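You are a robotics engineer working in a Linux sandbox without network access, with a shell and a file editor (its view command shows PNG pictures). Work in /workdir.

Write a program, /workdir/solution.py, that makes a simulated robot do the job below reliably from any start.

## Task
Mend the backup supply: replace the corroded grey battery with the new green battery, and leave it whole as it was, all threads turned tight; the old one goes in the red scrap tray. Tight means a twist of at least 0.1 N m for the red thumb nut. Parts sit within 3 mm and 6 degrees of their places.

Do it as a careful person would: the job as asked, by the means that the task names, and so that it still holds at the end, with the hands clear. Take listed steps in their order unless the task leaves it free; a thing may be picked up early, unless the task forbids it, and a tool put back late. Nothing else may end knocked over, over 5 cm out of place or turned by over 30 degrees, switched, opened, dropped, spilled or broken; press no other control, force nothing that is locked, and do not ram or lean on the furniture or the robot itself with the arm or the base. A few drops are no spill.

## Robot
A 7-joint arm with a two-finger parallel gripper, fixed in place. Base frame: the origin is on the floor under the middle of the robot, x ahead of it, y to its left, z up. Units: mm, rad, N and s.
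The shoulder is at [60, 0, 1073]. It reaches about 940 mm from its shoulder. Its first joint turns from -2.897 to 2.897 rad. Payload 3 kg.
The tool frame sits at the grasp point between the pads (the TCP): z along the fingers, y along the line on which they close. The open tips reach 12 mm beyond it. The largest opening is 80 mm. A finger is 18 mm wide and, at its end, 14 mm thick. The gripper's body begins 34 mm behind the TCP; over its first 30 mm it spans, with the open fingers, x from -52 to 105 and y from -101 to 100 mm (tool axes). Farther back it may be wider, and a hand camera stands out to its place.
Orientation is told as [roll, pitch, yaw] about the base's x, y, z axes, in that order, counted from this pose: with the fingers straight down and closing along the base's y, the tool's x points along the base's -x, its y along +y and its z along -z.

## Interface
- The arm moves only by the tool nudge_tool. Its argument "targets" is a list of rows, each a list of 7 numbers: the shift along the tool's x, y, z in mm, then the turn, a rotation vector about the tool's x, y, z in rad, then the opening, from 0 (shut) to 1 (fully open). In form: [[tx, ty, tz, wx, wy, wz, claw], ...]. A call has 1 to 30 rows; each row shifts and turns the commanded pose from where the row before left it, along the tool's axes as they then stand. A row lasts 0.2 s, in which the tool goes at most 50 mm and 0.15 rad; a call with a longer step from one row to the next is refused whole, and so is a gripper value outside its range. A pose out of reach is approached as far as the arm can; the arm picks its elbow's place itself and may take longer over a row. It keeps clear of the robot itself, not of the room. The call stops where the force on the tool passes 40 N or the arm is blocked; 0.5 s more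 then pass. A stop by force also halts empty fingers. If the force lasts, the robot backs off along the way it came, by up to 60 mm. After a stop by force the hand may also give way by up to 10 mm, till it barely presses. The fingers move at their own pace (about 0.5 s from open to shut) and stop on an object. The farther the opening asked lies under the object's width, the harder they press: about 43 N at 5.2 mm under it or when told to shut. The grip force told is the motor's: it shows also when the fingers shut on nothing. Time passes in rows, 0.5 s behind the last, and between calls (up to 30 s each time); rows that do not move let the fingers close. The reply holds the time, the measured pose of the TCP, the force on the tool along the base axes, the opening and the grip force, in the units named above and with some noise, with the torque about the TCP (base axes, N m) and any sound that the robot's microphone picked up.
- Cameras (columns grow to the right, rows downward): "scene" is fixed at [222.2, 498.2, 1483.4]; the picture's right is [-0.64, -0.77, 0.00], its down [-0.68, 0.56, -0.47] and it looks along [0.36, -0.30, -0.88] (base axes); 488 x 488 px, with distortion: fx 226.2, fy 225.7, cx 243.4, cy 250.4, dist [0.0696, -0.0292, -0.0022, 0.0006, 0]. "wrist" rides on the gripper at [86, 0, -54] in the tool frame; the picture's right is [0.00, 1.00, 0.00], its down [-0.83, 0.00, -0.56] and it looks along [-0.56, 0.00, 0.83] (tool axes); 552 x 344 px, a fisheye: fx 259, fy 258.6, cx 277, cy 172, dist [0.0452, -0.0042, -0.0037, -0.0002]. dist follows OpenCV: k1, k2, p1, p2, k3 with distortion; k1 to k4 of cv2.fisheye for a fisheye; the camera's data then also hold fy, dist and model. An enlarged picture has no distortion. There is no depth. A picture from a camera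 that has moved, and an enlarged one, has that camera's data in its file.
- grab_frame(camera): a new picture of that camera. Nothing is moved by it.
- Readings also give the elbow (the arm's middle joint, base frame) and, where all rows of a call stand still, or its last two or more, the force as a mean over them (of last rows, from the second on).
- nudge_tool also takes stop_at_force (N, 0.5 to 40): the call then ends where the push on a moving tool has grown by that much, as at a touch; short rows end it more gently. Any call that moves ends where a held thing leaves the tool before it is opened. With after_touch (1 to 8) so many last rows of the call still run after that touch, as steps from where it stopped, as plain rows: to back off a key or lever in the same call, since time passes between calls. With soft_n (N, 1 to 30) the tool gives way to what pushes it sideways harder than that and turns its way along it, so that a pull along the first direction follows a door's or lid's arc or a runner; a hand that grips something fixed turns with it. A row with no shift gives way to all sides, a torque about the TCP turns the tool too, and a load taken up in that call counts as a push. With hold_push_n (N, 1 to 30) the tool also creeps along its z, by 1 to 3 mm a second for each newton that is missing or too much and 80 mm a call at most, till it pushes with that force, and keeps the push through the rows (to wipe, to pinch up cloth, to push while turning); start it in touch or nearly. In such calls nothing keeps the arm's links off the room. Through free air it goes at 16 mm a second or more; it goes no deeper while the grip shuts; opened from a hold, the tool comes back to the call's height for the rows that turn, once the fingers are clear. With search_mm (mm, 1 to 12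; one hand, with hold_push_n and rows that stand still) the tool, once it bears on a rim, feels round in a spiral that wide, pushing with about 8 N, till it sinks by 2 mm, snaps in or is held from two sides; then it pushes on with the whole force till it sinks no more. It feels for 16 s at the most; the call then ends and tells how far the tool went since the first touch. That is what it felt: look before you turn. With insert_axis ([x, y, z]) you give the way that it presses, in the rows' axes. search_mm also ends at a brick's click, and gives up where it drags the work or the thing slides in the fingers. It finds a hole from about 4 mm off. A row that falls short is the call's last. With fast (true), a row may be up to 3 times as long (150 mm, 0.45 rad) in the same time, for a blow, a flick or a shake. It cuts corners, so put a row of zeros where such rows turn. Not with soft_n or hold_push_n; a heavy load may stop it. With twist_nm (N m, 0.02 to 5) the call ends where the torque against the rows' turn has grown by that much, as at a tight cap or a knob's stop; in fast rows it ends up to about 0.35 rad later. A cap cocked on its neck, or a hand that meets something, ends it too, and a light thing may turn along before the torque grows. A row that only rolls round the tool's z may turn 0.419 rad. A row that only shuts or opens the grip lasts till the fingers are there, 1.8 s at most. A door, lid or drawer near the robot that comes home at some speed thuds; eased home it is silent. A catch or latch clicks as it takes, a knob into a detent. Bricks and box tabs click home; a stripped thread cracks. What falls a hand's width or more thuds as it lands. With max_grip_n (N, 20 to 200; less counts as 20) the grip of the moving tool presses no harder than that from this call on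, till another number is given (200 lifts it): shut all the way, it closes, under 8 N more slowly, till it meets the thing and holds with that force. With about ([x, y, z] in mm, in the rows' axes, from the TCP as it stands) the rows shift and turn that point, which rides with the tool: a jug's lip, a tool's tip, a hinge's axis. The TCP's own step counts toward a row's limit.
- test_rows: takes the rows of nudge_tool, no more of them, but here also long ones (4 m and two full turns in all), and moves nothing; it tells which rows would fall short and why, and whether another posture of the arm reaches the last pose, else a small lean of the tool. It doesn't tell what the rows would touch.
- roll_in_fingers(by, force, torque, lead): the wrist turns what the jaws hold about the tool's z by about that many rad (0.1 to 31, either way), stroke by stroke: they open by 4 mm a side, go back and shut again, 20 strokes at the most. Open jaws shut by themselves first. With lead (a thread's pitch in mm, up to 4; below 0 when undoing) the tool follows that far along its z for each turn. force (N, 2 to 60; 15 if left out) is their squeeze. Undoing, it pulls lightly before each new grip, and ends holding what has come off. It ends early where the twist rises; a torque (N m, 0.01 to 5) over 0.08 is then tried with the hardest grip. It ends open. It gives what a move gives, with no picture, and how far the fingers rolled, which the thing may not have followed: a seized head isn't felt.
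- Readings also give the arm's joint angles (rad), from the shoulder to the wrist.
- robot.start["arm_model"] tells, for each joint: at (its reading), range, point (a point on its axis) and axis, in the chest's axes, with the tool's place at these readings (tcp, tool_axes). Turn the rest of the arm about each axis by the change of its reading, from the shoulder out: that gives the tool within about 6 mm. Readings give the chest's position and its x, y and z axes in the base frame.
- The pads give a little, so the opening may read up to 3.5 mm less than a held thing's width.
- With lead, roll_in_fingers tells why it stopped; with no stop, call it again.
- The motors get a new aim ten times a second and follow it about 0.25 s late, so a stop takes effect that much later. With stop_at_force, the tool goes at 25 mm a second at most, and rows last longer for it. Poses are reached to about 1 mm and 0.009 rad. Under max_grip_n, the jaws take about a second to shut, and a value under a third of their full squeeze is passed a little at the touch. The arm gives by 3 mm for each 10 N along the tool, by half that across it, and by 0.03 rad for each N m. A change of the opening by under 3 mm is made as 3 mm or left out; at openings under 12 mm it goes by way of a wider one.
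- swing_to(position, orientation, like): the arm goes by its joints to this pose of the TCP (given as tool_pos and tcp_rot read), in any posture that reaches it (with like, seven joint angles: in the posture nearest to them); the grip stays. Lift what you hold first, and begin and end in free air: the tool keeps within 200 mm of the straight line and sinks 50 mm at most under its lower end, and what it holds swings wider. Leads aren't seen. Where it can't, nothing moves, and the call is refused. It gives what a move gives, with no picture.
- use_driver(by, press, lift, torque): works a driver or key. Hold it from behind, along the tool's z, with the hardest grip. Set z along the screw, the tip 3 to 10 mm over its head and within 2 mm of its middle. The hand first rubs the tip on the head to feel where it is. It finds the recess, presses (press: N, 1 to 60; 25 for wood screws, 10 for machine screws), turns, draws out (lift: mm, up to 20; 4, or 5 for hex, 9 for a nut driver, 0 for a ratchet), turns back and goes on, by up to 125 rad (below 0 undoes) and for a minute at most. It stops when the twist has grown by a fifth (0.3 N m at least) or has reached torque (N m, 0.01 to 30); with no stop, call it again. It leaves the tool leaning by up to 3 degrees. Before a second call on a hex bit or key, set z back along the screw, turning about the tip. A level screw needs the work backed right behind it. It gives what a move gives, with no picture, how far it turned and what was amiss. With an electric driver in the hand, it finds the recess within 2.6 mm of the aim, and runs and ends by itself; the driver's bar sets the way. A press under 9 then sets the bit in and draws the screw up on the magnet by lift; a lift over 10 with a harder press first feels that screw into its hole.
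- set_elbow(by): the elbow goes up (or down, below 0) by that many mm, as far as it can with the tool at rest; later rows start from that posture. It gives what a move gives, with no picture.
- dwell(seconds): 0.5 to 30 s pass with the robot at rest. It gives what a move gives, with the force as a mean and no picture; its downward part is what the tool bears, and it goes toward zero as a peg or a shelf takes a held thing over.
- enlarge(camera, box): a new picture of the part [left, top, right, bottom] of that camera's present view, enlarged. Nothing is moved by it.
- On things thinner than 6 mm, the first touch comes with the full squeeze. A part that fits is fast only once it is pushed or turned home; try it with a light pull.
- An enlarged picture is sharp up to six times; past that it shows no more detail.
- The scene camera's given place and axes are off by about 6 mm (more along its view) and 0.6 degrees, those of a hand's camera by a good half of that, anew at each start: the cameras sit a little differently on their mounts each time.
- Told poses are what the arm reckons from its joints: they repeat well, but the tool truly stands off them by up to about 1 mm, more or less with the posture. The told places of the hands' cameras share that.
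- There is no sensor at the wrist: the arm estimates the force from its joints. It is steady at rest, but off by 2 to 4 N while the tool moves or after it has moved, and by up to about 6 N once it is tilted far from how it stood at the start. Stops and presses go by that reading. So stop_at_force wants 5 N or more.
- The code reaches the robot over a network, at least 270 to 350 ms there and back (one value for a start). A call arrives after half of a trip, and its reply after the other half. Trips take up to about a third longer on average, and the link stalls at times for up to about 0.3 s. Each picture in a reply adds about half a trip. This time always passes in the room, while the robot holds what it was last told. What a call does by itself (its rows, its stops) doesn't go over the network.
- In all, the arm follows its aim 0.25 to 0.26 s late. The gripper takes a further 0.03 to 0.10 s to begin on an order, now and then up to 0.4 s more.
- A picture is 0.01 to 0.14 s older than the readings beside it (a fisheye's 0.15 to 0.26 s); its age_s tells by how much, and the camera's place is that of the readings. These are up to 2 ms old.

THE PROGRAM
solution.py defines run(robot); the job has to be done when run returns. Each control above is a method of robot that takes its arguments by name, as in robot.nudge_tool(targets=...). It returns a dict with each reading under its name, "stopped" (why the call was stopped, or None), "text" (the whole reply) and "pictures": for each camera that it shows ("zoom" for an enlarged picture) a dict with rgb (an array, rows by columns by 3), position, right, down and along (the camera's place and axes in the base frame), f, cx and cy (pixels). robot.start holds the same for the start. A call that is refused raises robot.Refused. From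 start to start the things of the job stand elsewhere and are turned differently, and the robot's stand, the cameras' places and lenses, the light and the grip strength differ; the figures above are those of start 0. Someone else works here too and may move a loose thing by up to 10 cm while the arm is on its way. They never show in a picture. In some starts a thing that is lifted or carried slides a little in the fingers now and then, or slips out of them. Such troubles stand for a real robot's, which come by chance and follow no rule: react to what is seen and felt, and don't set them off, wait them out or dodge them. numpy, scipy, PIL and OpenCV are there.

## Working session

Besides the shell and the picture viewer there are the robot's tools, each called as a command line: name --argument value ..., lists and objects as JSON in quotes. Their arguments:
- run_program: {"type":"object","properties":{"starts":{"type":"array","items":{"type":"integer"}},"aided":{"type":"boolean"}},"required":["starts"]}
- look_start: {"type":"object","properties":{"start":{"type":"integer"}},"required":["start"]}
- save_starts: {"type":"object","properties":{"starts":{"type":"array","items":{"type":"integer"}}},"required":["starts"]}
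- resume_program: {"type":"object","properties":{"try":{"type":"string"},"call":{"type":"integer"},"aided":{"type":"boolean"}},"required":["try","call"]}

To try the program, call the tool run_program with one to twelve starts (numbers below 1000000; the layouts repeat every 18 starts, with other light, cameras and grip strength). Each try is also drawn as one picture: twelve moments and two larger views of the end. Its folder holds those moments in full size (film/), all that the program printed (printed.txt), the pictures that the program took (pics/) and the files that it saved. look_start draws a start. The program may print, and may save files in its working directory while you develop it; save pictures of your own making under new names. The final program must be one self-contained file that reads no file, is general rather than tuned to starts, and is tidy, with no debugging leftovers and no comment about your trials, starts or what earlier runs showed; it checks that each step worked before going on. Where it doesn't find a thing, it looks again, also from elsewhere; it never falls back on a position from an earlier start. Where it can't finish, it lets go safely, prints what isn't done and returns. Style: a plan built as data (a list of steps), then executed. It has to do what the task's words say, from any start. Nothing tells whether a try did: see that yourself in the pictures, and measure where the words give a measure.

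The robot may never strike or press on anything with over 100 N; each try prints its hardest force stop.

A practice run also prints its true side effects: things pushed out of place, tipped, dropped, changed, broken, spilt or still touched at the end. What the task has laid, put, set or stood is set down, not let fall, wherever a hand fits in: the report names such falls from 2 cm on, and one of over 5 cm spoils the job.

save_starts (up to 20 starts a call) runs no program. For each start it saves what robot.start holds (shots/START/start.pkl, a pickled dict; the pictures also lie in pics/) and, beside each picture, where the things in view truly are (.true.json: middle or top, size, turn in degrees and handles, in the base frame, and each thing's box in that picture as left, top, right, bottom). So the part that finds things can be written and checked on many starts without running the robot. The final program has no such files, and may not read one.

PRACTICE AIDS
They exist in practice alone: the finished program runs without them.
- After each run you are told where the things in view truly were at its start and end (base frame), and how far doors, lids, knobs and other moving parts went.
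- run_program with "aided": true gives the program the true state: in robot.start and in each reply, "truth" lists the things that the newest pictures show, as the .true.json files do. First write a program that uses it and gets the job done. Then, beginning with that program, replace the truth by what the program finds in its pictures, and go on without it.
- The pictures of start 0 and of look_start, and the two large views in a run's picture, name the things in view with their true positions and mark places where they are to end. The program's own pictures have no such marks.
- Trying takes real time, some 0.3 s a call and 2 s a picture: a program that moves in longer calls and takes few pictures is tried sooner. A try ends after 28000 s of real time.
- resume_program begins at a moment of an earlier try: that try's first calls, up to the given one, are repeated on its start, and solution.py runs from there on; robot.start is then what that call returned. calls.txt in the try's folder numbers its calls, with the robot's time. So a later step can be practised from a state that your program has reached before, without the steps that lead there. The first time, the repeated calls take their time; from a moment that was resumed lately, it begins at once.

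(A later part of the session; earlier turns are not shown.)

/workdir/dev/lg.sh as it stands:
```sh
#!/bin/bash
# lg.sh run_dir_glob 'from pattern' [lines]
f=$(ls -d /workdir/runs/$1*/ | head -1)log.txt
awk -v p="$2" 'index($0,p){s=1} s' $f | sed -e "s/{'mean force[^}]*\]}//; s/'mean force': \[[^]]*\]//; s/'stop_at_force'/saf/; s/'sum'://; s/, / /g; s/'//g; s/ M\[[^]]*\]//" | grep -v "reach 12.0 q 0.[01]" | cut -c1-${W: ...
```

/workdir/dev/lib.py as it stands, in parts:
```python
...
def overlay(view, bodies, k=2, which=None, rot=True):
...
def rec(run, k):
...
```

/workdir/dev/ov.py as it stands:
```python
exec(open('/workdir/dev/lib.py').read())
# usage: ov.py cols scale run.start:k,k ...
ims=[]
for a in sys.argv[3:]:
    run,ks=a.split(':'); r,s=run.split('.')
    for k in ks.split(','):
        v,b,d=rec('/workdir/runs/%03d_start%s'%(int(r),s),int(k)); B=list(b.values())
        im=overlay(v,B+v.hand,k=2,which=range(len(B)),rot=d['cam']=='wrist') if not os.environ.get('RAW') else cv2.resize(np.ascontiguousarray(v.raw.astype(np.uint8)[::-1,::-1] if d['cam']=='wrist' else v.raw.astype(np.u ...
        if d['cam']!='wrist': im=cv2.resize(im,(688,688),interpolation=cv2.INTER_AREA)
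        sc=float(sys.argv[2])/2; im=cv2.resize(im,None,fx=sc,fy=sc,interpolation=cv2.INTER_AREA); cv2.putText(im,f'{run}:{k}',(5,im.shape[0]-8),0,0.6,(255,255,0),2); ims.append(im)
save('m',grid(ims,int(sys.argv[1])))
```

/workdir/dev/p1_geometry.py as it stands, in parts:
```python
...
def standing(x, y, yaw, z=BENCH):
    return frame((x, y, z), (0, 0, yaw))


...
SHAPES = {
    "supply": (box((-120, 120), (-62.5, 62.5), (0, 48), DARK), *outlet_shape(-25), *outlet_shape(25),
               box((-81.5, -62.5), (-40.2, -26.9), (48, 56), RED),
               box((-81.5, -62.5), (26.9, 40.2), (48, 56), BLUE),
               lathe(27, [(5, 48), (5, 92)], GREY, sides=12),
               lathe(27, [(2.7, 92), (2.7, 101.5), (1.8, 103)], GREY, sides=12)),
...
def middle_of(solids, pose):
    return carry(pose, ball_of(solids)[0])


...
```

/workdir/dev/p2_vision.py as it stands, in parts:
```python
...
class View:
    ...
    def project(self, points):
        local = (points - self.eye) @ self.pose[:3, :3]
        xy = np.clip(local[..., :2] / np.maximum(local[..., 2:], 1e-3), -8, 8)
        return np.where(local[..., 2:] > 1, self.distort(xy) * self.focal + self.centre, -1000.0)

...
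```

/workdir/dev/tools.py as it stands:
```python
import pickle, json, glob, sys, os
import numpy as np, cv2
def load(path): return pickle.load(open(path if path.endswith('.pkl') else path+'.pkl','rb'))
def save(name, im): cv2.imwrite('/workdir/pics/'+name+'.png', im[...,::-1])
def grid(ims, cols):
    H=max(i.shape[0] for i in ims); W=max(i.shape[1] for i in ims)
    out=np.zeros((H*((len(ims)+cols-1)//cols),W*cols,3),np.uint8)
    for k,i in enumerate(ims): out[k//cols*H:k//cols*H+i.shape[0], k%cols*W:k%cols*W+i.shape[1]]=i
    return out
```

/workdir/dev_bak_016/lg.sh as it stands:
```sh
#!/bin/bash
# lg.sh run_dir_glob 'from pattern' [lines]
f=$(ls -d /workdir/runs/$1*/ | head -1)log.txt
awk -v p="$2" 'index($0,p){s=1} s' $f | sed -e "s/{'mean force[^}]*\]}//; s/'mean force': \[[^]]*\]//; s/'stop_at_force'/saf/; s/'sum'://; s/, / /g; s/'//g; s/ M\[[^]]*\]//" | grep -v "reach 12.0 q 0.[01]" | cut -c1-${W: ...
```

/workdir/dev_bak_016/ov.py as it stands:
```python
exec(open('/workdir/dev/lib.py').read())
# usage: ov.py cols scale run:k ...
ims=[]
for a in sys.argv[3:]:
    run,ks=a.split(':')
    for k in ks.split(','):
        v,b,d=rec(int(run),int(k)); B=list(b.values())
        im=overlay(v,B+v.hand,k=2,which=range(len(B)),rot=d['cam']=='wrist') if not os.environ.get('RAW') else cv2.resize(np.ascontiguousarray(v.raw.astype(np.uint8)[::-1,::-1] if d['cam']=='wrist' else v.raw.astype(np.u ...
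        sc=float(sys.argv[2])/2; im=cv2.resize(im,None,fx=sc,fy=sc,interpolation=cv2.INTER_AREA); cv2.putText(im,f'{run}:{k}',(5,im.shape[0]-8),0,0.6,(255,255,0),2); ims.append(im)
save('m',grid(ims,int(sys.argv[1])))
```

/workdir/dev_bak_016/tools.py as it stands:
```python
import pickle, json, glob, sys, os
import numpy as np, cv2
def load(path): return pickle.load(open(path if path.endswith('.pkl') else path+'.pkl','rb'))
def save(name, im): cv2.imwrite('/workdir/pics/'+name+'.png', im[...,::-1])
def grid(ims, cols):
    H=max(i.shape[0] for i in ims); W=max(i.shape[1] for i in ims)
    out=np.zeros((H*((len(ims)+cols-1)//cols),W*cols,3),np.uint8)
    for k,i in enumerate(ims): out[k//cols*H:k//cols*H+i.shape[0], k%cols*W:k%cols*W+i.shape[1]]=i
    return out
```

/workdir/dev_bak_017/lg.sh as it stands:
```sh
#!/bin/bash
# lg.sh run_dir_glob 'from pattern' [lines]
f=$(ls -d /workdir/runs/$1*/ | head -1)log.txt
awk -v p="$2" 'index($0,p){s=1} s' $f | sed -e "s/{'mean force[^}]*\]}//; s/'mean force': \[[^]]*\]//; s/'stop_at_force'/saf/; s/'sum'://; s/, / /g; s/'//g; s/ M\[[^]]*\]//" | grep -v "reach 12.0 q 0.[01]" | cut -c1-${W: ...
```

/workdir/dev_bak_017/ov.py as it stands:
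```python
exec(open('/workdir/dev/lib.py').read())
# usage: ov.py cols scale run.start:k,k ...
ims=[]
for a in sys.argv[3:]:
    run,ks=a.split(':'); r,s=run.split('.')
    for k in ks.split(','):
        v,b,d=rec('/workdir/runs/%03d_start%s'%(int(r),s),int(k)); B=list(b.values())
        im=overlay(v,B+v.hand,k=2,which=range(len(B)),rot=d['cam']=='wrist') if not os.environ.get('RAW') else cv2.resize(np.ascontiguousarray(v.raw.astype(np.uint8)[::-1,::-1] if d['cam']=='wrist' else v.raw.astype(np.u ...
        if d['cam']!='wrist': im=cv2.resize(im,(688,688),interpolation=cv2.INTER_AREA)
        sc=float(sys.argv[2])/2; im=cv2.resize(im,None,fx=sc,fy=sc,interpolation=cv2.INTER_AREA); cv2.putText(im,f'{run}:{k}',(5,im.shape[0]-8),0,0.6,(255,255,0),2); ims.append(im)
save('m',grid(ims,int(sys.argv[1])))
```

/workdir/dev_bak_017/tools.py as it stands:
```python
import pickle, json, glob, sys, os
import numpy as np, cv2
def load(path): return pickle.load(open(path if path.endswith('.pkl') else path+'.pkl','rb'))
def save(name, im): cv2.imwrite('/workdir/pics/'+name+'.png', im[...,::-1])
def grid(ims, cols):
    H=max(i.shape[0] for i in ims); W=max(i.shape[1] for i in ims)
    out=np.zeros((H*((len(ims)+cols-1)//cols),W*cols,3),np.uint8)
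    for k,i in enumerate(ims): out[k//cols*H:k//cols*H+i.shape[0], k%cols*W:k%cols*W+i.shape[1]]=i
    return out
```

```bash
cd /workdir && W=230 dev/lg.sh 027_start23 '== turn the thumb nut on' 60
```

```text
== turn the thumb nut on tight (call 217 t 620.0)
      grasp nut [0.0 0.0 15.0|0.0 0.0 -150.0] w18 posture [606.31   0.     0.66   0.53] (0.1s)
  #218 t625.9 nudge {n: 20  [177.81 -171.24 11.25 0.0 0.0 1.81] o: 34} -> [721.2 181.5 882.5] [0.005 0.0 0.522] F[-0.3 1.8 -0.4] w33.7 j357 [-0.33 0.27 -0.41]  
  #219 t627.4 set_e {by: 150} -> [720.5 182.4 882.5] [0.005 0.002 0.524] F[2.7 2.4 0.6] w33.7 j357 [-0.08 0.07 -0.3]  
  #220 t628.7 nudge {n: 1  [0.0 -0.0 0.0 0.0 0.0 -0.0] o: 38} -> [720.5 182.5 882.4] [0.005 0.0 0.522] F[2.7 2.4 0.4] w37.6 j357 [-0.08 0.07 -0.3]  
  #221 picture 46 wrist
      match nut reach 4.0 q 1.00 sups 100 [719.2 181.1 740.0|-0.0 0.0 179.7] moved 0.73 err -0.8 -0.9 0.5 yaw -165.3 tilt 0 (0.0s)
  #222 t634.2 nudge {saf: 8.0 n: 20  [1.87 -0.81 99.42 0.0 -0.0 0.0] o: 38} -> [719.1 181.5 782.3] [-0.001 0.002 0.522] F[1.4 -1.5 1.0] w37.6 j357 [-0.07 0.08 -0.3]  
  #223 picture 47 wrist
      match nut reach 4.0 q 0.98 sups 98 [719.0 181.4 740.0|-0.0 0.0 179.5] moved 0.35 err -1.0 -0.6 0.5 yaw -165.5 tilt 0 (0.0s)
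  #224 t637.7 nudge {saf: 8.0 n: 10  [0.07 -0.02 27.32 -0.0 -0.0 0.01] o: 38} -> [719.2 181.8 755.3] [-0.003 0.002 0.513] F[0.1 0.5 1.1] w37.6 j357 [-0.07 0.08 -0.29]  
  #225 t639.0 nudge {n: 1  [-0.0 0.0 0.0 -0.0 0.0 -0.0] o: 0} -> [719.1 181.9 755.4] [-0.003 0.002 0.513] F[0.2 0.6 1.0] w16.7 j357 [-0.07 0.08 -0.29]  
  #226 t642.2 nudge {n: 12  [0.03 -0.05 -16.0 -0.0 -0.0 -0.0] o: 0} -> [719.2 181.2 771.4] [-0.003 0.002 0.513] F[-1.2 0.6 -2.7] w16.7 j357 [-0.07 0.08 -0.29]  
  #227 t644.9 nudge {n: 9  [0.23 -0.35 -115.94 -0.0 -0.0 -0.0] o: 0} -> [718.6 181.1 887.8] [-0.003 0.002 0.513] F[-1.2 0.1 -1.7] w16.7 j357 [-0.08 0.05 -0.28]  
  #228 t650.0 nudge {n: 26  [-145.83 99.46 -0.03 0.0 -0.0 -2.35] o: 0} -> [594.4 341.8 887.8] [-0.005 0.005 2.641] F[0.9 -0.1 -0.7] w0.0 j357 [0.38 -0.26 -1.9] stopped in row 22: the held thing left the tool; the commanded pose is
!!  Trouble(the part has slipped out of the fingers)

>>  Tried to turn the thumb nut on tight but the part has slipped out of the fingers.
  #229 t651.0 nudge {n: 1  [0.0 0.0 -0.0 -0.0 0.0 0.0] o: 0} -> [594.5 341.8 887.9] [-0.005 0.005 2.641] F[0.7 2.1 -1.5] w0.0 j357 [0.38 -0.26 -1.9]  
  #230 t652.2 set_e {by: 150} -> [594.5 341.8 887.8] [-0.005 0.005 2.641] F[0.8 2.1 -1.4] w0.0 j357 [0.38 -0.26 -1.9]  
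  #231 t657.6 nudge {n: 23  [19.28 36.38 -72.38 -0.01 0.0 2.07] o: 0} -> [552.8 314.3 960.3] [-0.002 -0.005 0.571] F[2.2 2.3 -1.0] w0.0 j357 [0.12 -0.04 0.03]  
  #232 picture 48 wrist
      match nut reach 4.0 q 0.00 sups 0/0 [594.8 341.7 788.1|-0.0 0.0 -58.7] moved 0.00 err -9.2 10.7 0.6 yaw -155.7 tilt 0 (0.0s)
      match nut reach 12.0 q 0.61 sups 63/61/70/68 [604.2 330.0 788.1|0.0 0.0 -8.8] moved 0.29 err 0.2 -1.0 0.6 yaw -105.8 tilt 0 (0.1s)
      match nut reach 12.0 q 0.64 sups 66/64/72/67 [604.3 330.0 788.1|0.0 -0.0 81.3] moved 0.35 err 0.3 -1.0 0.6 yaw -15.7 tilt 0 (0.1s)
      match nut reach 12.0 q 0.66 sups 68/66/66/68 [604.4 330.0 788.1|-0.0 -0.0 171.3] moved 0.39 err 0.4 -1.0 0.6 yaw 74.3 tilt 0 (0.1s)
      match nut reach 12.0 q 0.67 sups 62/67/61/61 [604.3 330.0 788.1|-0.0 0.0 -98.8] moved 0.31 err 0.3 -1.0 0.6 yaw 164.2 tilt 0 (0.1s)
      match nut reach 12.0 q 0.69 sups 60/69/69/65 [604.2 330.0 788.1|0.0 -0.0 80.0] moved 1.10 err 0.2 -1.0 0.6 yaw -17.0 tilt 0 (0.1s)
      match nut reach 12.0 q 0.63 sups 63/63/0 [604.3 330.0 788.1|-0.0 -0.0 170.0] moved 1.13 err 0.3 -1.0 0.6 yaw 73.0 tilt 0 (0.1s)
      match nut reach 12.0 q 0.22 sups 0/38/38 [579.5 320.0 833.1|-2.3 1.1 149.6] moved 2.51 err -24.8 -11.2 45.6 yaw 52.6 tilt 0 (0.1s)
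      match nut reach 12.0 q 0.68 sups 71/68/0 [604.4 330.0 788.1|0.0 0.0 9.9] moved 0.40 err 0.4 -1.0 0.6 yaw -87.1 tilt 0 (0.1s)
      match nut reach 12.0 q 0.64 sups 64/64/68/65 [604.3 330.0 788.1|0.0 -0.0 100.0] moved 0.34 err 0.3 -1.0 0.6 yaw 3.0 tilt 0 (0.1s)
      match nut reach 12.0 q 0.62 sups 68/62/0 [604.2 329.9 803.1|-180.0 -0.0 40.0] moved 1.07 err 0.2 -1.1 0.6 yaw -57.0 tilt 0 (0.1s)
      match nut reach 12.0 q 0.62 sups 68/62/0 [604.1 329.9 803.1|180.0 -0.0 130.0] moved 1.04 err 0.1 -1.1 0.6 yaw 33.0 tilt 0 (0.1s)
      match nut reach 12.0 q 0.64 sups 71/64/0 [604.2 329.9 803.1|-180.0 -0.0 30.0] moved 0.21 err 0.2 -1.1 0.6 yaw -67.0 tilt 0 (0.1s)
      match nut reach 12.0 q 0.69 sups 61/69/0 [604.2 330.0 803.1|180.0 -0.0 120.0] moved 0.24 err 0.2 -1.0 0.6 yaw 23.0 tilt 0 (0.1s)
      match nut reach 12.0 q 0.71 sups 79/71/80/78 [595.5 328.4 797.1|90.0 -0.0 100.8] moved 1.05 err -1.1 -1.2 2.1 yaw 3.8 tilt 0 (0.1s)
      match nut reach 12.0 q 0.67 sups 66/67/60/67 [610.1 330.9 797.1|90.0 0.0 -79.1] moved 0.95 err -1.3 -1.6 2.1 yaw -176.1 tilt 0 (0.1s)
      match nut reach 12.0 q 0.25 sups 0/30/33 [581.7 309.1 839.9|90.1 -1.2 -153.1] moved 4.33 err -25.7 -15.2 44.9 yaw 109.9 tilt 0 (0.1s)
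      match nut reach 12.0 q 0.76 sups 73/76/73/75 [595.6 328.3 797.1|90.0 -0.0 100.6] moved 0.13 err -1.0 -1.3 2.1 yaw 3.6 tilt 0 (0.1s)
      match nut reach 12.0 q 0.59 sups 68/59/69/66 [610.0 332.0 797.1|90.0 0.0 -70.5] moved 0.60 err -1.1 -1.5 2.1 yaw -167.5 tilt 0 (0.1s)
      match nut reach 12.0 q 0.69 sups 69/69/70/74 [595.7 328.2 797.1|-90.0 0.0 -79.3] moved 1.17 err -0.9 -1.4 2.1 yaw -176.3 tilt 0 (0.1s)
      match nut reach 12.0 q 0.67 sups 62/67/67/63 [610.1 330.9 797.1|-90.0 -0.0 100.7] moved 0.95 err -1.3 -1.5 2.1 yaw 3.7 tilt 0 (0.1s)
      match nut reach 12.0 q 0.28 sups 0/35/38 [574.3 325.4 841.0|-92.6 -1.1 -151.8] moved 4.66 err -26.1 -12.2 45.6 yaw 111.2 tilt 0 (0.1s)
      match nut reach 12.0 q 0.20 sups 0/29/31 [583.4 308.6 840.2|-87.9 -1.6 29.3] moved 4.90 err -24.3 -15.8 45.4 yaw -67.7 tilt 0 (0.1s)
      match nut reach 12.0 q 0.79 sups 75/79/76/69 [595.5 328.3 797.1|-90.0 0.0 -79.2] moved 0.17 err -1.1 -1.3 2.1 yaw -176.2 tilt 0 (0.1s)
      match nut reach 12.0 q 0.62 sups 61/62/65/63 [609.8 332.1 797.1|-90.0 -0.0 109.4] moved 0.40 err -1.3 -1.4 2.1 yaw 12.4 tilt 0 (0.1s)
      match nut reach 12.0 q 0.75 sups 73/75/67/81 [595.7 328.4 797.1|-52.2 -90.0 -117.2] moved 1.14 err -1.0 -1.3 2.1 yaw 145.8 tilt 0 (0.1s)
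      match nut reach 12.0 q 0.76 sups 76/76/73/67 [609.6 331.3 797.1|148.7 -90.0 -137.8] moved 0.99 err -1.7 -1.1 2.1 yaw 125.2 tilt 0 (0.1s)
      match nut reach 12.0 q 0.23 sups 0/21/34 [574.5 321.7 843.1|-122.3 -89.5 -117.1] moved 1.90 err -25.7 -15.8 48.1 yaw 145.9 tilt 0 (0.1s)
      match nut reach 12.0 q 0.21 sups 0/21/30 [580.7 308.4 841.8|-59.1 -89.6 -1.0] moved 2.36 err -27.0 -16.1 46.8 yaw -98.0 tilt 0 (0.1s)
      match nut reach 12.0 q 0.73 sups 79/73/84/71 [595.7 328.2 797.1|-64.5 -90.0 -104.7] moved 0.15 err -0.9 -1.4 2.1 yaw 158.3 tilt 0 (0.1s)
      match nut reach 12.0 q 0.62 sups 59/62/67/70 [609.8 332.0 797.1|85.6 -90.0 -66.0] moved 0.40 err -1.3 -1.5 2.1 yaw -163.0 tilt 0 (0.1s)
      match nut reach 12.0 q 0.78 sups 76/78/79/81 [595.6 328.3 797.1|43.3 90.0 54.0] moved 1.09 err -1.0 -1.3 2.1 yaw -43.0 tilt 0 (0.1s)
      match nut reach 12.0 q 0.63 sups 62/63/68/61 [609.9 331.1 797.1|-131.4 90.0 59.3] moved 0.94 err -1.5 -1.3 2.1 yaw -37.7 tilt 0 (0.1s)
      match nut reach 12.0 q 0.22 sups 0/23/32 [573.1 325.1 843.0|-159.8 87.7 139.0] moved 3.13 err -27.3 -12.5 47.7 yaw 42.0 tilt 0 (0.1s)
      match nut reach 12.0 q 0.31 sups 0/28/43 [580.7 313.2 841.3|68.5 88.7 -169.8] moved 4.85 err -27.3 -11.5 46.3 yaw 93.2 tilt 0 (0.1s)
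      match nut reach 12.0 q 0.75 sups 82/75/83/77 [595.6 328.3 797.1|43.7 90.0 54.7] moved 0.14 err -1.0 -1.2 2.1 yaw -42.3 tilt 0 (0.1s)
      match nut reach 12.0 q 0.65 sups 59/62/72/73 [610.5 332.2 796.0|-132.7 89.0 64.0] moved 1.51 err -0.7 -1.0 0.9 yaw -33.0 tilt 0 (0.1s)
      spot nut True [595.5 328.3 797.1|-90.0 0.0 -79.2] (16.5s)
```

```bash
cd /workdir && python3 dev/ov.py 2 1.5 27.23:48,49 27.24:43,44 && ls runs/027_start23* | head -30
```

```text
calls.txt
film
film.png
log.txt
map032.png
map053.png
map072.png
map123.png
pics
printed.txt
solution.py
state000.pkl
state011.pkl
state014.pkl
state017.pkl
state044.pkl
state062.pkl
state083.pkl
state109.pkl
state159.pkl
state182.pkl
state199.pkl
state217.pkl
state232.pkl
state234.pkl
state236.pkl
state238.pkl
v001.pkl
v002.pkl
v003.pkl
```

View /workdir/pics/m.png

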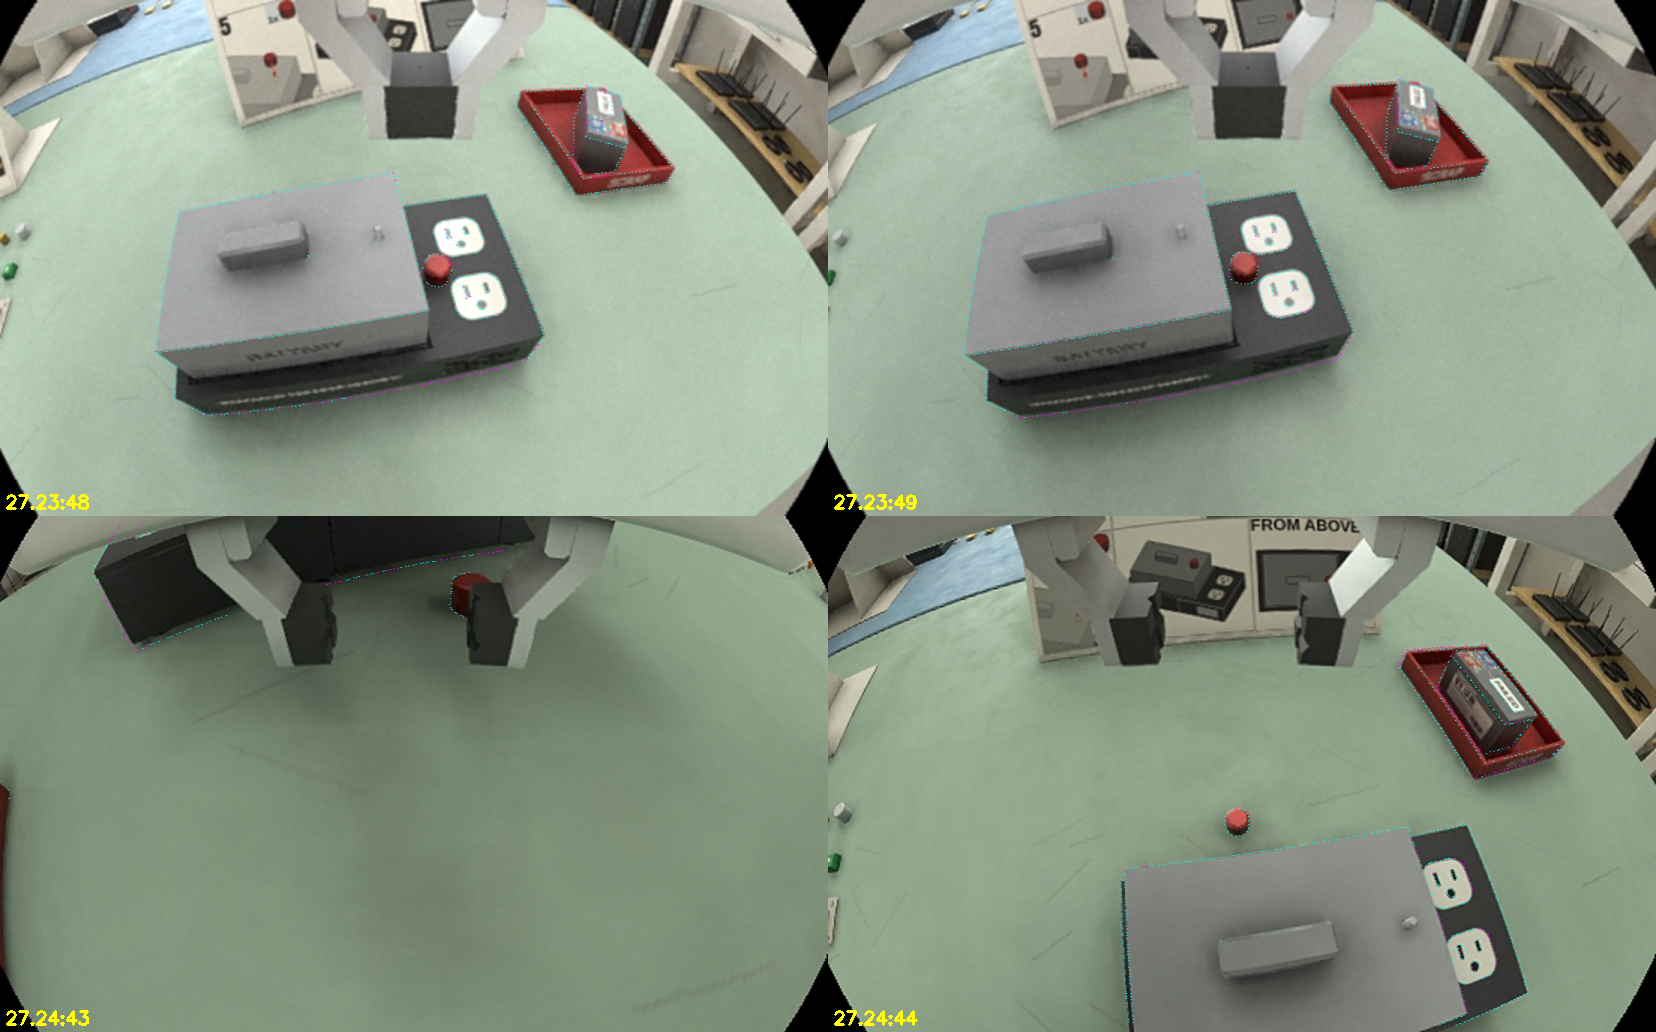

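```bash
cd /workdir && ls dev; for s in 21 23 24 29 31; do echo == $s; grep -B1 -A7 "left the tool\|missed" runs/027_start$s/log.txt | grep -v "^$" | grep "left the\|match.*q 0.[6-9]\|q 1.0\|missed" | cut -c1-200 | head -6; done; W=200 dev/lg.sh 027_start35 '== find the supply' 30 | grep -v nudge
```

```text
P.json
base.py
build.py
bundle.py
cal4.pkl
fake.py
instrument.py
lg.sh
lib.py
lint.py
mont.py
ov.py
p1_geometry.py
p2_vision.py
p3_arm.py
p4_grasps.py
p5_workplace.py
p6_job.py
sum.py
t1.py
t2.py
t3.py
t4.py
t5.py
t6.py
t7.py
t8.py
tools.py
== 21
  #65 t310.2 nudge {'n': 6, 'sum': [0.14, 0.48, -68.49, 0.0, -0.0, -0.0], 'o': 0} -> [441.0, -120.8, 930.1] [0.005, 0.002, 1.459] F[-0.7, 0.1, -0.7] M[0.18, -0.01, -0.22] w0.0 j357 [-0.05, -0.02, -1.7
  #187 t587.0 nudge {'n': 9, 'sum': [-0.0, 0.58, -116.68, 0.0, 0.0, -0.0], 'o': 0} -> [442.8, -478.2, 880.1] [0.005, -0.002, 0.52] F[-0.9, 0.2, -1.0] M[-0.05, -0.05, -0.19] w0.0 j357 [-0.21, 0.14, -1.
== 23
  #195 t574.7 nudge {'n': 9, 'sum': [0.46, 0.35, -116.23, 0.0, -0.0, 0.0], 'o': 0} -> [257.6, 562.1, 859.7] [0.002, 0.004, 2.627] F[1.1, 1.1, -1.9] M[-0.14, -0.06, 0.08] w0.0 j357 [0.2, -0.15, -1.29] 
  #228 t650.0 nudge {'n': 26, 'sum': [-145.83, 99.46, -0.03, 0.0, -0.0, -2.35], 'o': 0} -> [594.4, 341.8, 887.8] [-0.005, 0.005, 2.641] F[0.9, -0.1, -0.7] M[0.2, -0.14, 0.1] w0.0 j357 [0.38, -0.26, -1
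== 24
  #116 t439.8 nudge {'n': 16, 'sum': [66.81, -114.31, -0.82, 0.22, -0.15, -1.14], 'o': 0} -> [681.9, 45.4, 920.9] [0.042, 0.25, -0.601] F[2.1, -0.2, -0.6] M[0.36, 0.35, -0.14] w0.0 j357 [-0.01, 0.21, 
== 29
  #118 t421.3 nudge {'n': 9, 'sum': [45.58, 0.21, -107.2, 0.0, -0.0, 0.0], 'o': 0} -> [464.8, 687.1, 867.8] [0.004, 0.398, -1.009] F[0.6, -1.7, 1.3] M[0.18, 0.03, -0.06] w0.0 j357 [-0.08, 0.55, 1.69] 
!!  Trouble('the fingers missed the nut')
>>  Tried to turn the thumb nut on tight, but the fingers missed the nut.
      match nut reach 12.0 q 1.00 sups 100 [592.5 388.4 740.0|-0.0 -0.0 -169.7] moved 1.46 err 0.5 -0.6 0.5 yaw -134.7 tilt 0 (0.0s)
== 31
  #163 t521.5 nudge {'n': 9, 'sum': [-0.0, -0.81, -116.42, -0.0, -0.0, 0.0], 'o': 0} -> [399.9, 283.2, 877.8] [-0.007, 0.0, 1.569] F[-2.6, 0.5, -0.1] M[-0.07, -0.12, -0.27] w0.0 j357 [0.34, -0.05, -0.
== find the supply (call 0 t 0)
  #1 t2.2 set_e {by: 150} -> [428.4 -237.3 1026.0] [0.0 0.002 0.0] F[1.3 -0.4 -0.4] w79.9 j357 [-0.54 -0.2 -0.42]  
  #3 picture 1 wrist
      match supply reach 12.0 q 0.98 sups 98 [507.5 34.1 732.8|-0.0 0.1 -81.2] moved 9.80 err 4.6 -1.0 -6.7 yaw -0.2 tilt 0 (0.1s)
      match supply reach 12.0 q 0.34 sups 34/34 [504.6 44.4 734.0|0.4 -0.1 98.9] moved 13.61 err 2.0 9.4 -5.5 yaw 179.9 tilt 0 (0.1s)
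      match supply reach 12.0 q 0.20 sups 24/26 [465.6 94.3 711.5|0.1 -0.3 -171.2] moved 54.00 err -37.1 59.5 -28.0 yaw -90.2 tilt 0 (0.1s)
  #5 picture 2 wrist
      match supply reach 4.0 q 0.98 sups 98 [502.8 28.6 733.2|-0.1 0.1 -81.2] moved 7.23 err -0.1 -6.5 -6.3 yaw -0.2 tilt 0 (0.1s)
  #7 picture 3 wrist
      match supply reach 4.0 q 0.23 sups 24/23 [501.3 27.3 741.9|-0.8 0.1 -80.8] moved 8.93 err -0.9 -7.7 2.4 yaw 0.2 tilt 0 (0.2s)
      match supply reach 12.0 q 0.97 sups 97 [507.2 35.7 733.2|-0.1 0.1 -81.1] moved 9.12 err 4.3 0.6 -6.3 yaw -0.1 tilt 0 (0.1s)
      match supply reach 12.0 q 0.36 sups 35/36 [503.4 61.0 733.2|0.0 -0.1 98.8] moved 10.78 err 0.5 25.9 -6.3 yaw 179.8 tilt 0 (0.1s)
  #9 picture 4 wrist
      match supply reach 4.0 q 0.49 sups 49/49 [504.6 31.8 741.0|-0.2 -0.1 -81.2] moved 9.01 err 1.8 -3.0 1.5 yaw -0.2 tilt 0 (0.1s)
      match supply reach 12.0 q 1.00 sups 100 [500.6 40.3 732.8|-0.1 -0.1 -81.2] moved 7.89 err -2.3 5.4 -6.7 yaw -0.2 tilt 0 (0.1s)
      match supply reach 12.0 q 0.59 sups 57/59 [491.5 99.1 732.4|-0.0 0.4 98.9] moved 8.65 err -11.5 64.4 -7.1 yaw 179.9 tilt 0 (0.1s)
  #11 picture 5 wrist
      match supply reach 4.0 q 0.49 sups 52/49 [498.2 38.0 738.9|-2.3 0.8 -82.3] moved 6.88 err -2.7 2.6 -0.7 yaw -1.3 tilt 0 (0.1s)
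      match supply reach 12.0 q 0.52 sups 47/52 [495.8 35.9 735.4|-2.8 0.1 -82.8] moved 6.32 err -4.6 1.1 -4.1 yaw -1.8 tilt 0 (0.1s)
      match supply reach 12.0 q 0.27 sups 33/27 [491.6 56.0 732.9|0.2 0.2 98.9] moved 17.31 err -11.3 21.2 -6.6 yaw 179.9 tilt 0 (0.1s)
      spot supply False [500.6 40.3 732.8|-0.1 -0.1 -81.2] (0.7s)
!!  Trouble(the supply is not where it was seen)

>>  Tried to find the supply but the supply is not where it was seen.
```

```bash
cd /workdir && W=200 dev/lg.sh 027_start29 '== turn the thumb nut on' 24; cat dev/build.py; cat dev/resume.py 2>/dev/null
```

```text
== turn the thumb nut on tight (call 215 t 623.0)
      grasp nut [0.0 0.0 15.0|0.0 0.0 60.0] w18 posture [660.35   0.     0.82  -2.22] (0.1s)
  #216 t628.6 nudge {n: 20  [158.25 -50.09 12.15 -0.0 -0.0 -1.84] o: 34} -> [639.1 457.9 883.4] [0.002 -0.002 -2.616] F[2.1 -0.9 -0.3] w33.8 j357 [0.48 -0.42 -2.79]  
  #217 t630.0 set_e {by: 150} -> [639.2 458.2 882.5] [0.002 0.0 -2.616] F[0.7 0.9 -1.3] w33.8 j357 [0.29 -0.25 -2.87]  
  #218 t631.2 nudge {n: 1  [0.0 0.0 0.0 -0.0 0.0 0.0] o: 38} -> [639.3 458.1 882.6] [0.002 -0.002 -2.616] F[0.6 0.9 -1.2] w37.8 j357 [0.29 -0.26 -2.87]  
  #219 picture 46 wrist
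      match nut reach 4.0 q 1.00 sups 100 [639.2 458.9 740.0|0.0 -0.0 150.3] moved 0.25 err 0.2 -0.1 0.5 yaw -175.7 tilt 0 (0.0s)
  #220 t636.8 nudge {saf: 8.0 n: 20  [0.45 -0.87 99.62 0.0 0.0 -0.0] o: 38} -> [638.7 458.2 783.1] [-0.002 0.002 -2.611] F[1.0 0.1 -0.3] w37.8 j357 [0.27 -0.3 -2.86]  
  #221 picture 47 wrist
      match nut reach 4.0 q 1.00 sups 100 [639.3 458.6 740.0|0.0 -0.0 150.2] moved 0.38 err 0.3 -0.4 0.5 yaw -175.8 tilt 0 (0.0s)
  #222 t640.3 nudge {saf: 8.0 n: 10  [0.66 0.01 28.11 -0.0 -0.0 0.0] o: 38} -> [639.7 458.5 755.2] [-0.002 0.002 -2.611] F[1.0 1.1 1.3] w37.8 j357 [0.26 -0.31 -2.86]  
  #223 t641.6 nudge {n: 1  [-0.0 0.0 0.0 0.0 -0.0 0.0] o: 0} -> [639.7 458.5 755.3] [-0.002 0.002 -2.611] F[1.0 1.1 1.3] w0.0 j357 [0.26 -0.31 -2.86]  
!!  Trouble(the fingers missed the nut)

>>  Tried to turn the thumb nut on tight but the fingers missed the nut.
  #224 t643.3 nudge {n: 4  [-0.0 0.0 -45.0 -0.0 -0.0 0.0] o: 0} -> [640.0 458.7 800.3] [-0.002 0.002 -2.611] F[1.9 0.2 0.2] w0.0 j357 [0.28 -0.3 -2.86]  
  #225 t645.6 nudge {n: 7  [0.17 -0.17 -82.82 -0.0 -0.0 0.0] o: 0} -> [640.4 458.9 882.6] [-0.002 0.002 -2.611] F[0.9 0.4 -0.1] w0.0 j357 [0.29 -0.25 -2.88]  
  #226 t649.9 nudge {n: 17  [-15.7 17.01 -38.74 -0.0 -0.0 1.5] o: 0} -> [620.1 442.8 921.3] [-0.004 0.0 2.17] F[1.6 1.7 -0.4] w0.0 j357 [0.03 -0.02 -1.49]  
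  #227 t654.2 nudge {n: 17  [15.93 16.85 -38.72 -0.0 0.0 1.5] o: 0} -> [600.0 427.2 960.9] [-0.002 0.002 0.67] F[0.5 1.2 0.4] w0.0 j357 [-0.2 0.12 -0.07]  
  #228 picture 48 wrist
      match nut reach 4.0 q 0.00 sups 0 [639.3 458.6 740.0|0.0 -0.0 150.2] moved 0.00 err 47.3 69.6 0.5 yaw -174.8 tilt 0 (0.0s)
      match nut reach 12.0 q 1.00 sups 100 [592.5 388.4 740.0|-0.0 -0.0 -169.7] moved 1.46 err 0.5 -0.6 0.5 yaw -134.7 tilt 0 (0.0s)
      match nut reach 12.0 q 0.96 sups 96 [592.6 388.3 740.0|-0.0 0.0 -79.8] moved 1.46 err 0.6 -0.7 0.5 yaw -44.8 tilt 0 (0.0s)
      match nut reach 12.0 q 0.96 sups 96 [592.6 388.4 740.0|0.0 -0.0 10.2] moved 1.38 err 0.6 -0.6 0.5 yaw 45.2 tilt 0 (0.0s)
import glob, sys
s=''.join(open(f).read() for f in sorted(glob.glob('/workdir/dev/p[0-9]_*.py')))
if 'final' not in sys.argv: s+=open('/workdir/dev/instrument.py').read()
for a in sys.argv[1:]:
    if a.endswith('.py'): s+='\n'+open(a).read()
compile(s,'solution.py','exec'); open('/workdir/solution.py','w').write(s); print(len(s.splitlines()),'lines')
```

```bash
cd /workdir && cat dev/t8.py | head -40; RAW=0 python3 dev/ov.py 2 1.3 27.35:4,5 >/dev/null; W=200 dev/lg.sh 027_start35 'Tried to find the supply' 70 | grep -v nudge | head -50
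```

```text
exec(open('/workdir/dev/lib.py').read())
# supply measured with the cover in hand, against the pose measured just before
for r in sorted(glob.glob('runs/016*')):
    for f in sorted(glob.glob(r+'/v*.pkl')):
        d=load(f); st=d['after']
        if st['held']=='cover' and 'new battery' in st['seated']:
            v,b,d=rec(r,int(f[-7:-4])); p0=d['before']['loose']['supply']
            ih,s1=fit(v,SHAPES['cover'],b['cover'][1],v.hand,HELD_FAST,1.0,d['tool'])
            oth=v.hand+[(SHAPES['cover'],ih)]
            p,s=fit(v,b['supply'][0],p0,oth,ON_BENCH,4)
            e=inverse(p0)@p; e0=inverse(p0)@st['loose']['supply']
            print(r,f[-8:],'new',np.round(e[:3,3],2),round(np.degrees(heading(e)),2),round(s,2),'old',np.round(e0[:3,3],2),'cover',round(s1,2),np.round((inverse(b['cover'][1])@ih)[:3,3],2))
>>  Tried to find the supply but the supply is not where it was seen.
  #14 picture 6 wrist
      match supply reach 4.0 q 0.99 sups 99 [507.5 34.6 732.8|-0.1 0.1 -81.2] moved 8.92 err 4.6 -0.5 -6.7 yaw -0.2 tilt 0 (0.1s)
== find the supply (call 14 t 35.2)
  #16 picture 7 wrist
      match supply reach 4.0 q 0.98 sups 98 [507.4 34.4 733.2|-0.1 0.1 -81.2] moved 0.43 err 4.5 -0.6 -6.3 yaw -0.2 tilt 0 (0.1s)
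  #18 picture 8 wrist
      match supply reach 4.0 q 0.99 sups 99 [502.6 28.7 732.7|-0.0 0.2 -81.2] moved 7.55 err -0.3 -6.5 -6.8 yaw -0.2 tilt 0 (0.1s)
  #20 picture 9 wrist
      match supply reach 4.0 q 0.21 sups 23/21 [501.1 27.5 742.0|-0.9 0.2 -80.8] moved 9.47 err -1.1 -7.6 2.4 yaw 0.2 tilt 0 (0.1s)
      match supply reach 12.0 q 0.96 sups 96 [507.0 35.8 733.3|-0.1 0.1 -81.1] moved 9.02 err 4.2 0.7 -6.2 yaw -0.1 tilt 0 (0.1s)
      match supply reach 12.0 q 0.36 sups 36/36 [503.3 60.9 733.3|0.1 -0.1 98.7] moved 10.76 err 0.4 25.9 -6.2 yaw 179.7 tilt 0 (0.1s)
  #22 picture 10 wrist
      match supply reach 4.0 q 1.00 sups 64/100 [500.5 40.5 732.9|-0.2 0.0 -81.1] moved 8.07 err -2.4 5.5 -6.6 yaw -0.1 tilt 0 (0.1s)
  #24 picture 11 wrist
      match supply reach 4.0 q 0.48 sups 52/48 [498.1 37.9 738.9|-2.3 0.8 -82.3] moved 6.97 err -2.8 2.5 -0.6 yaw -1.3 tilt 0 (0.1s)
      match supply reach 12.0 q 0.49 sups 46/49 [495.5 35.3 734.7|-2.8 0.0 -82.8] moved 6.65 err -5.0 0.6 -4.9 yaw -1.8 tilt 0 (0.2s)
      match supply reach 12.0 q 0.26 sups 32/26 [491.5 55.3 733.0|0.1 0.2 99.0] moved 18.06 err -11.5 20.4 -6.5 yaw -180.0 tilt 0 (0.1s)
      spot supply False [500.5 40.5 732.9|-0.2 0.0 -81.1] (0.7s)
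!!  Trouble(the supply is not where it was seen)

>>  Tried to find the supply but the supply is not where it was seen.
  #27 t67.2 set_e {by: 150} -> [450.5 36.3 959.9] [-0.005 0.002 0.092] F[1.1 1.1 1.5] w79.9 j357 [0.36 0.16 -0.11]  
  #28 picture 12 wrist
      match supply reach 4.0 q 0.99 sups 99 [507.3 34.4 733.0|-0.1 0.1 -81.2] moved 9.17 err 4.4 -0.7 -6.5 yaw -0.2 tilt 0 (0.1s)
== find the supply (call 28 t 67.2)
  #29 t69.0 set_e {by: 150} -> [450.5 36.3 959.9] [-0.005 0.002 0.092] F[1.0 1.0 1.4] w79.9 j357 [0.36 0.16 -0.11]  
  #31 t71.2 set_e {by: 150} -> [457.9 30.5 959.7] [0.002 -0.004 0.068] F[1.9 1.3 -0.8] w79.9 j357 [0.36 0.15 -0.11]  
  #32 picture 13 wrist
      match supply reach 4.0 q 0.99 sups 99 [507.2 34.4 732.9|-0.1 0.1 -81.2] moved 0.18 err 4.3 -0.7 -6.6 yaw -0.2 tilt 0 (0.1s)
  #33 t73.0 set_e {by: 150} -> [457.9 30.5 959.6] [0.002 -0.004 0.068] F[1.7 1.3 -0.8] w79.9 j357 [0.36 0.15 -0.11]  
  #35 t77.8 set_e {by: 150} -> [510.7 25.3 944.7] [-0.003 -0.004 -1.216] F[1.2 -0.1 -0.3] w79.9 j357 [0.5 0.07 1.23]  
  #36 picture 14 wrist
      match supply reach 4.0 q 0.99 sups 99 [503.1 28.5 732.5|0.0 0.2 -81.2] moved 7.18 err 0.1 -6.6 -7.0 yaw -0.2 tilt 0 (0.0s)
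  #37 t79.6 set_e {by: 150} -> [510.7 25.3 944.7] [-0.003 -0.004 -1.216] F[1.2 0.0 -0.4] w79.9 j357 [0.5 0.07 1.23]  
  #39 t84.9 set_e {by: 150} -> [511.8 31.7 915.1] [0.002 0.002 0.258] F[2.2 -0.2 -0.1] w79.9 j357 [0.43 0.01 -0.2]  
  #40 picture 15 wrist
      match supply reach 4.0 q 0.23 sups 23/23 [501.2 27.3 741.9|-0.8 0.0 -80.9] moved 9.62 err -1.1 -7.6 2.4 yaw 0.1 tilt 0 (0.1s)
      match supply reach 12.0 q 0.96 sups 96 [507.2 35.6 733.1|-0.1 0.1 -81.1] moved 7.05 err 4.3 0.5 -6.4 yaw -0.1 tilt 0 (0.1s)
      match supply reach 12.0 q 0.30 sups 30/30 [503.9 52.3 742.1|-0.6 -0.3 98.9] moved 10.44 err 0.4 17.0 2.6 yaw 179.9 tilt 0 (0.1s)
      match supply reach 12.0 q 0.41 sups 45/43 [554.3 116.0 712.0|0.3 0.0 8.8] moved 29.19 err 51.4 80.8 -27.5 yaw 89.8 tilt 0 (0.1s)
  #41 t87.2 set_e {by: 150} -> [511.8 31.7 915.1] [0.002 0.002 0.258] F[2.1 -0.2 -0.2] w79.9 j357 [0.43 0.01 -0.2]  
  #43 t92.7 set_e {by: 150} -> [505.7 45.2 945.0] [-0.002 -0.004 1.784] F[0.3 -0.1 0.6] w79.9 j357 [0.35 0.06 -1.73]  
  #44 picture 16 wrist
      match supply reach 4.0 q 1.00 sups 68/100 [500.4 40.5 733.1|-0.2 0.0 -81.1] moved 8.37 err -2.4 5.5 -6.4 yaw -0.1 tilt 0 (0.1s)
  #45 t94.5 set_e {by: 150} -> [505.7 45.2 945.1] [-0.002 -0.004 1.784] F[0.2 -0.1 0.6] w79.9 j357 [0.35 0.06 -1.73]  
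  #47 picture 17 wrist
      match supply reach 4.0 q 0.50 sups 47/50 [497.8 37.9 738.4|-2.3 0.8 -82.4] moved 6.50 err -3.1 2.4 -1.1 yaw -1.4 tilt 0 (0.1s)
      match supply reach 12.0 q 0.51 sups 47/51 [495.6 35.8 735.1|-2.8 0.2 -82.8] moved 6.49 err -4.9 1.0 -4.4 yaw -1.8 tilt 0 (0.1s)
      match supply reach 12.0 q 0.27 sups 33/27 [491.8 55.7 732.9|-0.0 0.1 98.9] moved 17.66 err -11.2 20.9 -6.6 yaw 179.9 tilt 0 (0.1s)
```

View /workdir/pics/m.png

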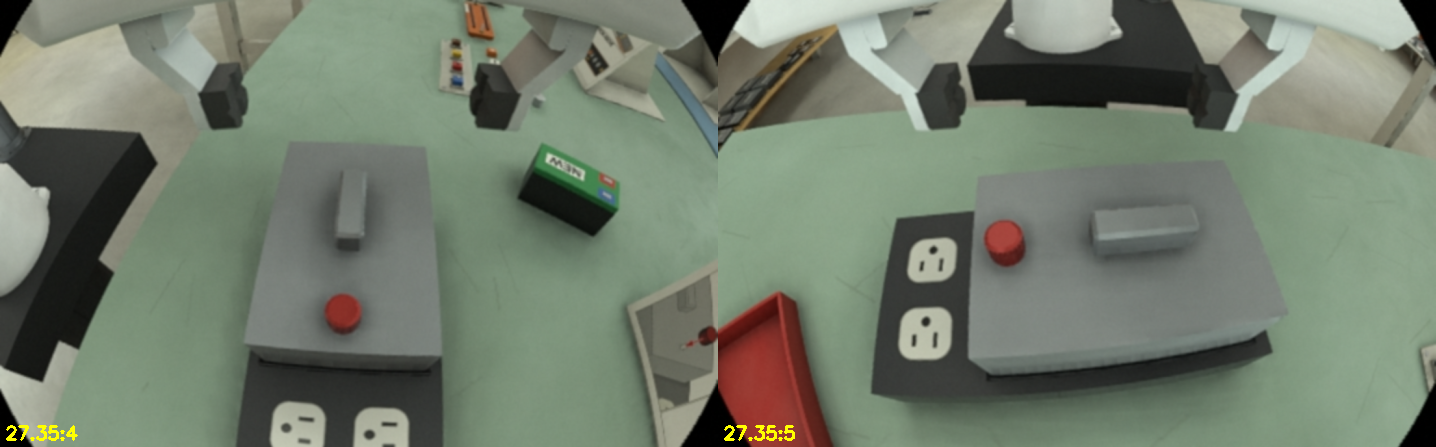

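```bash
cd /workdir && cat > /tmp/z.py <<'E'
exec(open('/workdir/dev/lib.py').read())
ims=[]
for r,k,P in (('runs/027_start23',48,standing(604.3,330,0,788.1)),('runs/027_start23',49,standing(604.3,330,0,788.1)),('runs/027_start23',47,None),('runs/027_start23',46,None),('runs/027_start24',44,None)):
    v,b,d=rec(r,k)
    if P is not None: b['nut']=(SHAPES['nut'],P)
    c=v.project(middle_of(*b['nut'])[None])[0]; R=int(16*v.focal[0]/np.linalg.norm(v.eye-b['nut'][1][:3,3]))
    K=int(160/R)
    im=overlay(v,[b['nut']]+[x for n,x in b.items() if n!='nut'],k=K,which=[0],rot=False)
    raw=overlay(v,[],k=K,rot=False)
    x,y=(c*K).astype(int)
    ims.append(np.vstack([a[y-150:y+150,x-150:x+150][::-1,::-1] for a in (raw,im)]))
cv2.imwrite('pics/m.png',np.hstack(ims)[:,:,::-1])
E
python3 /tmp/z.py
```

```text
(no output)
```

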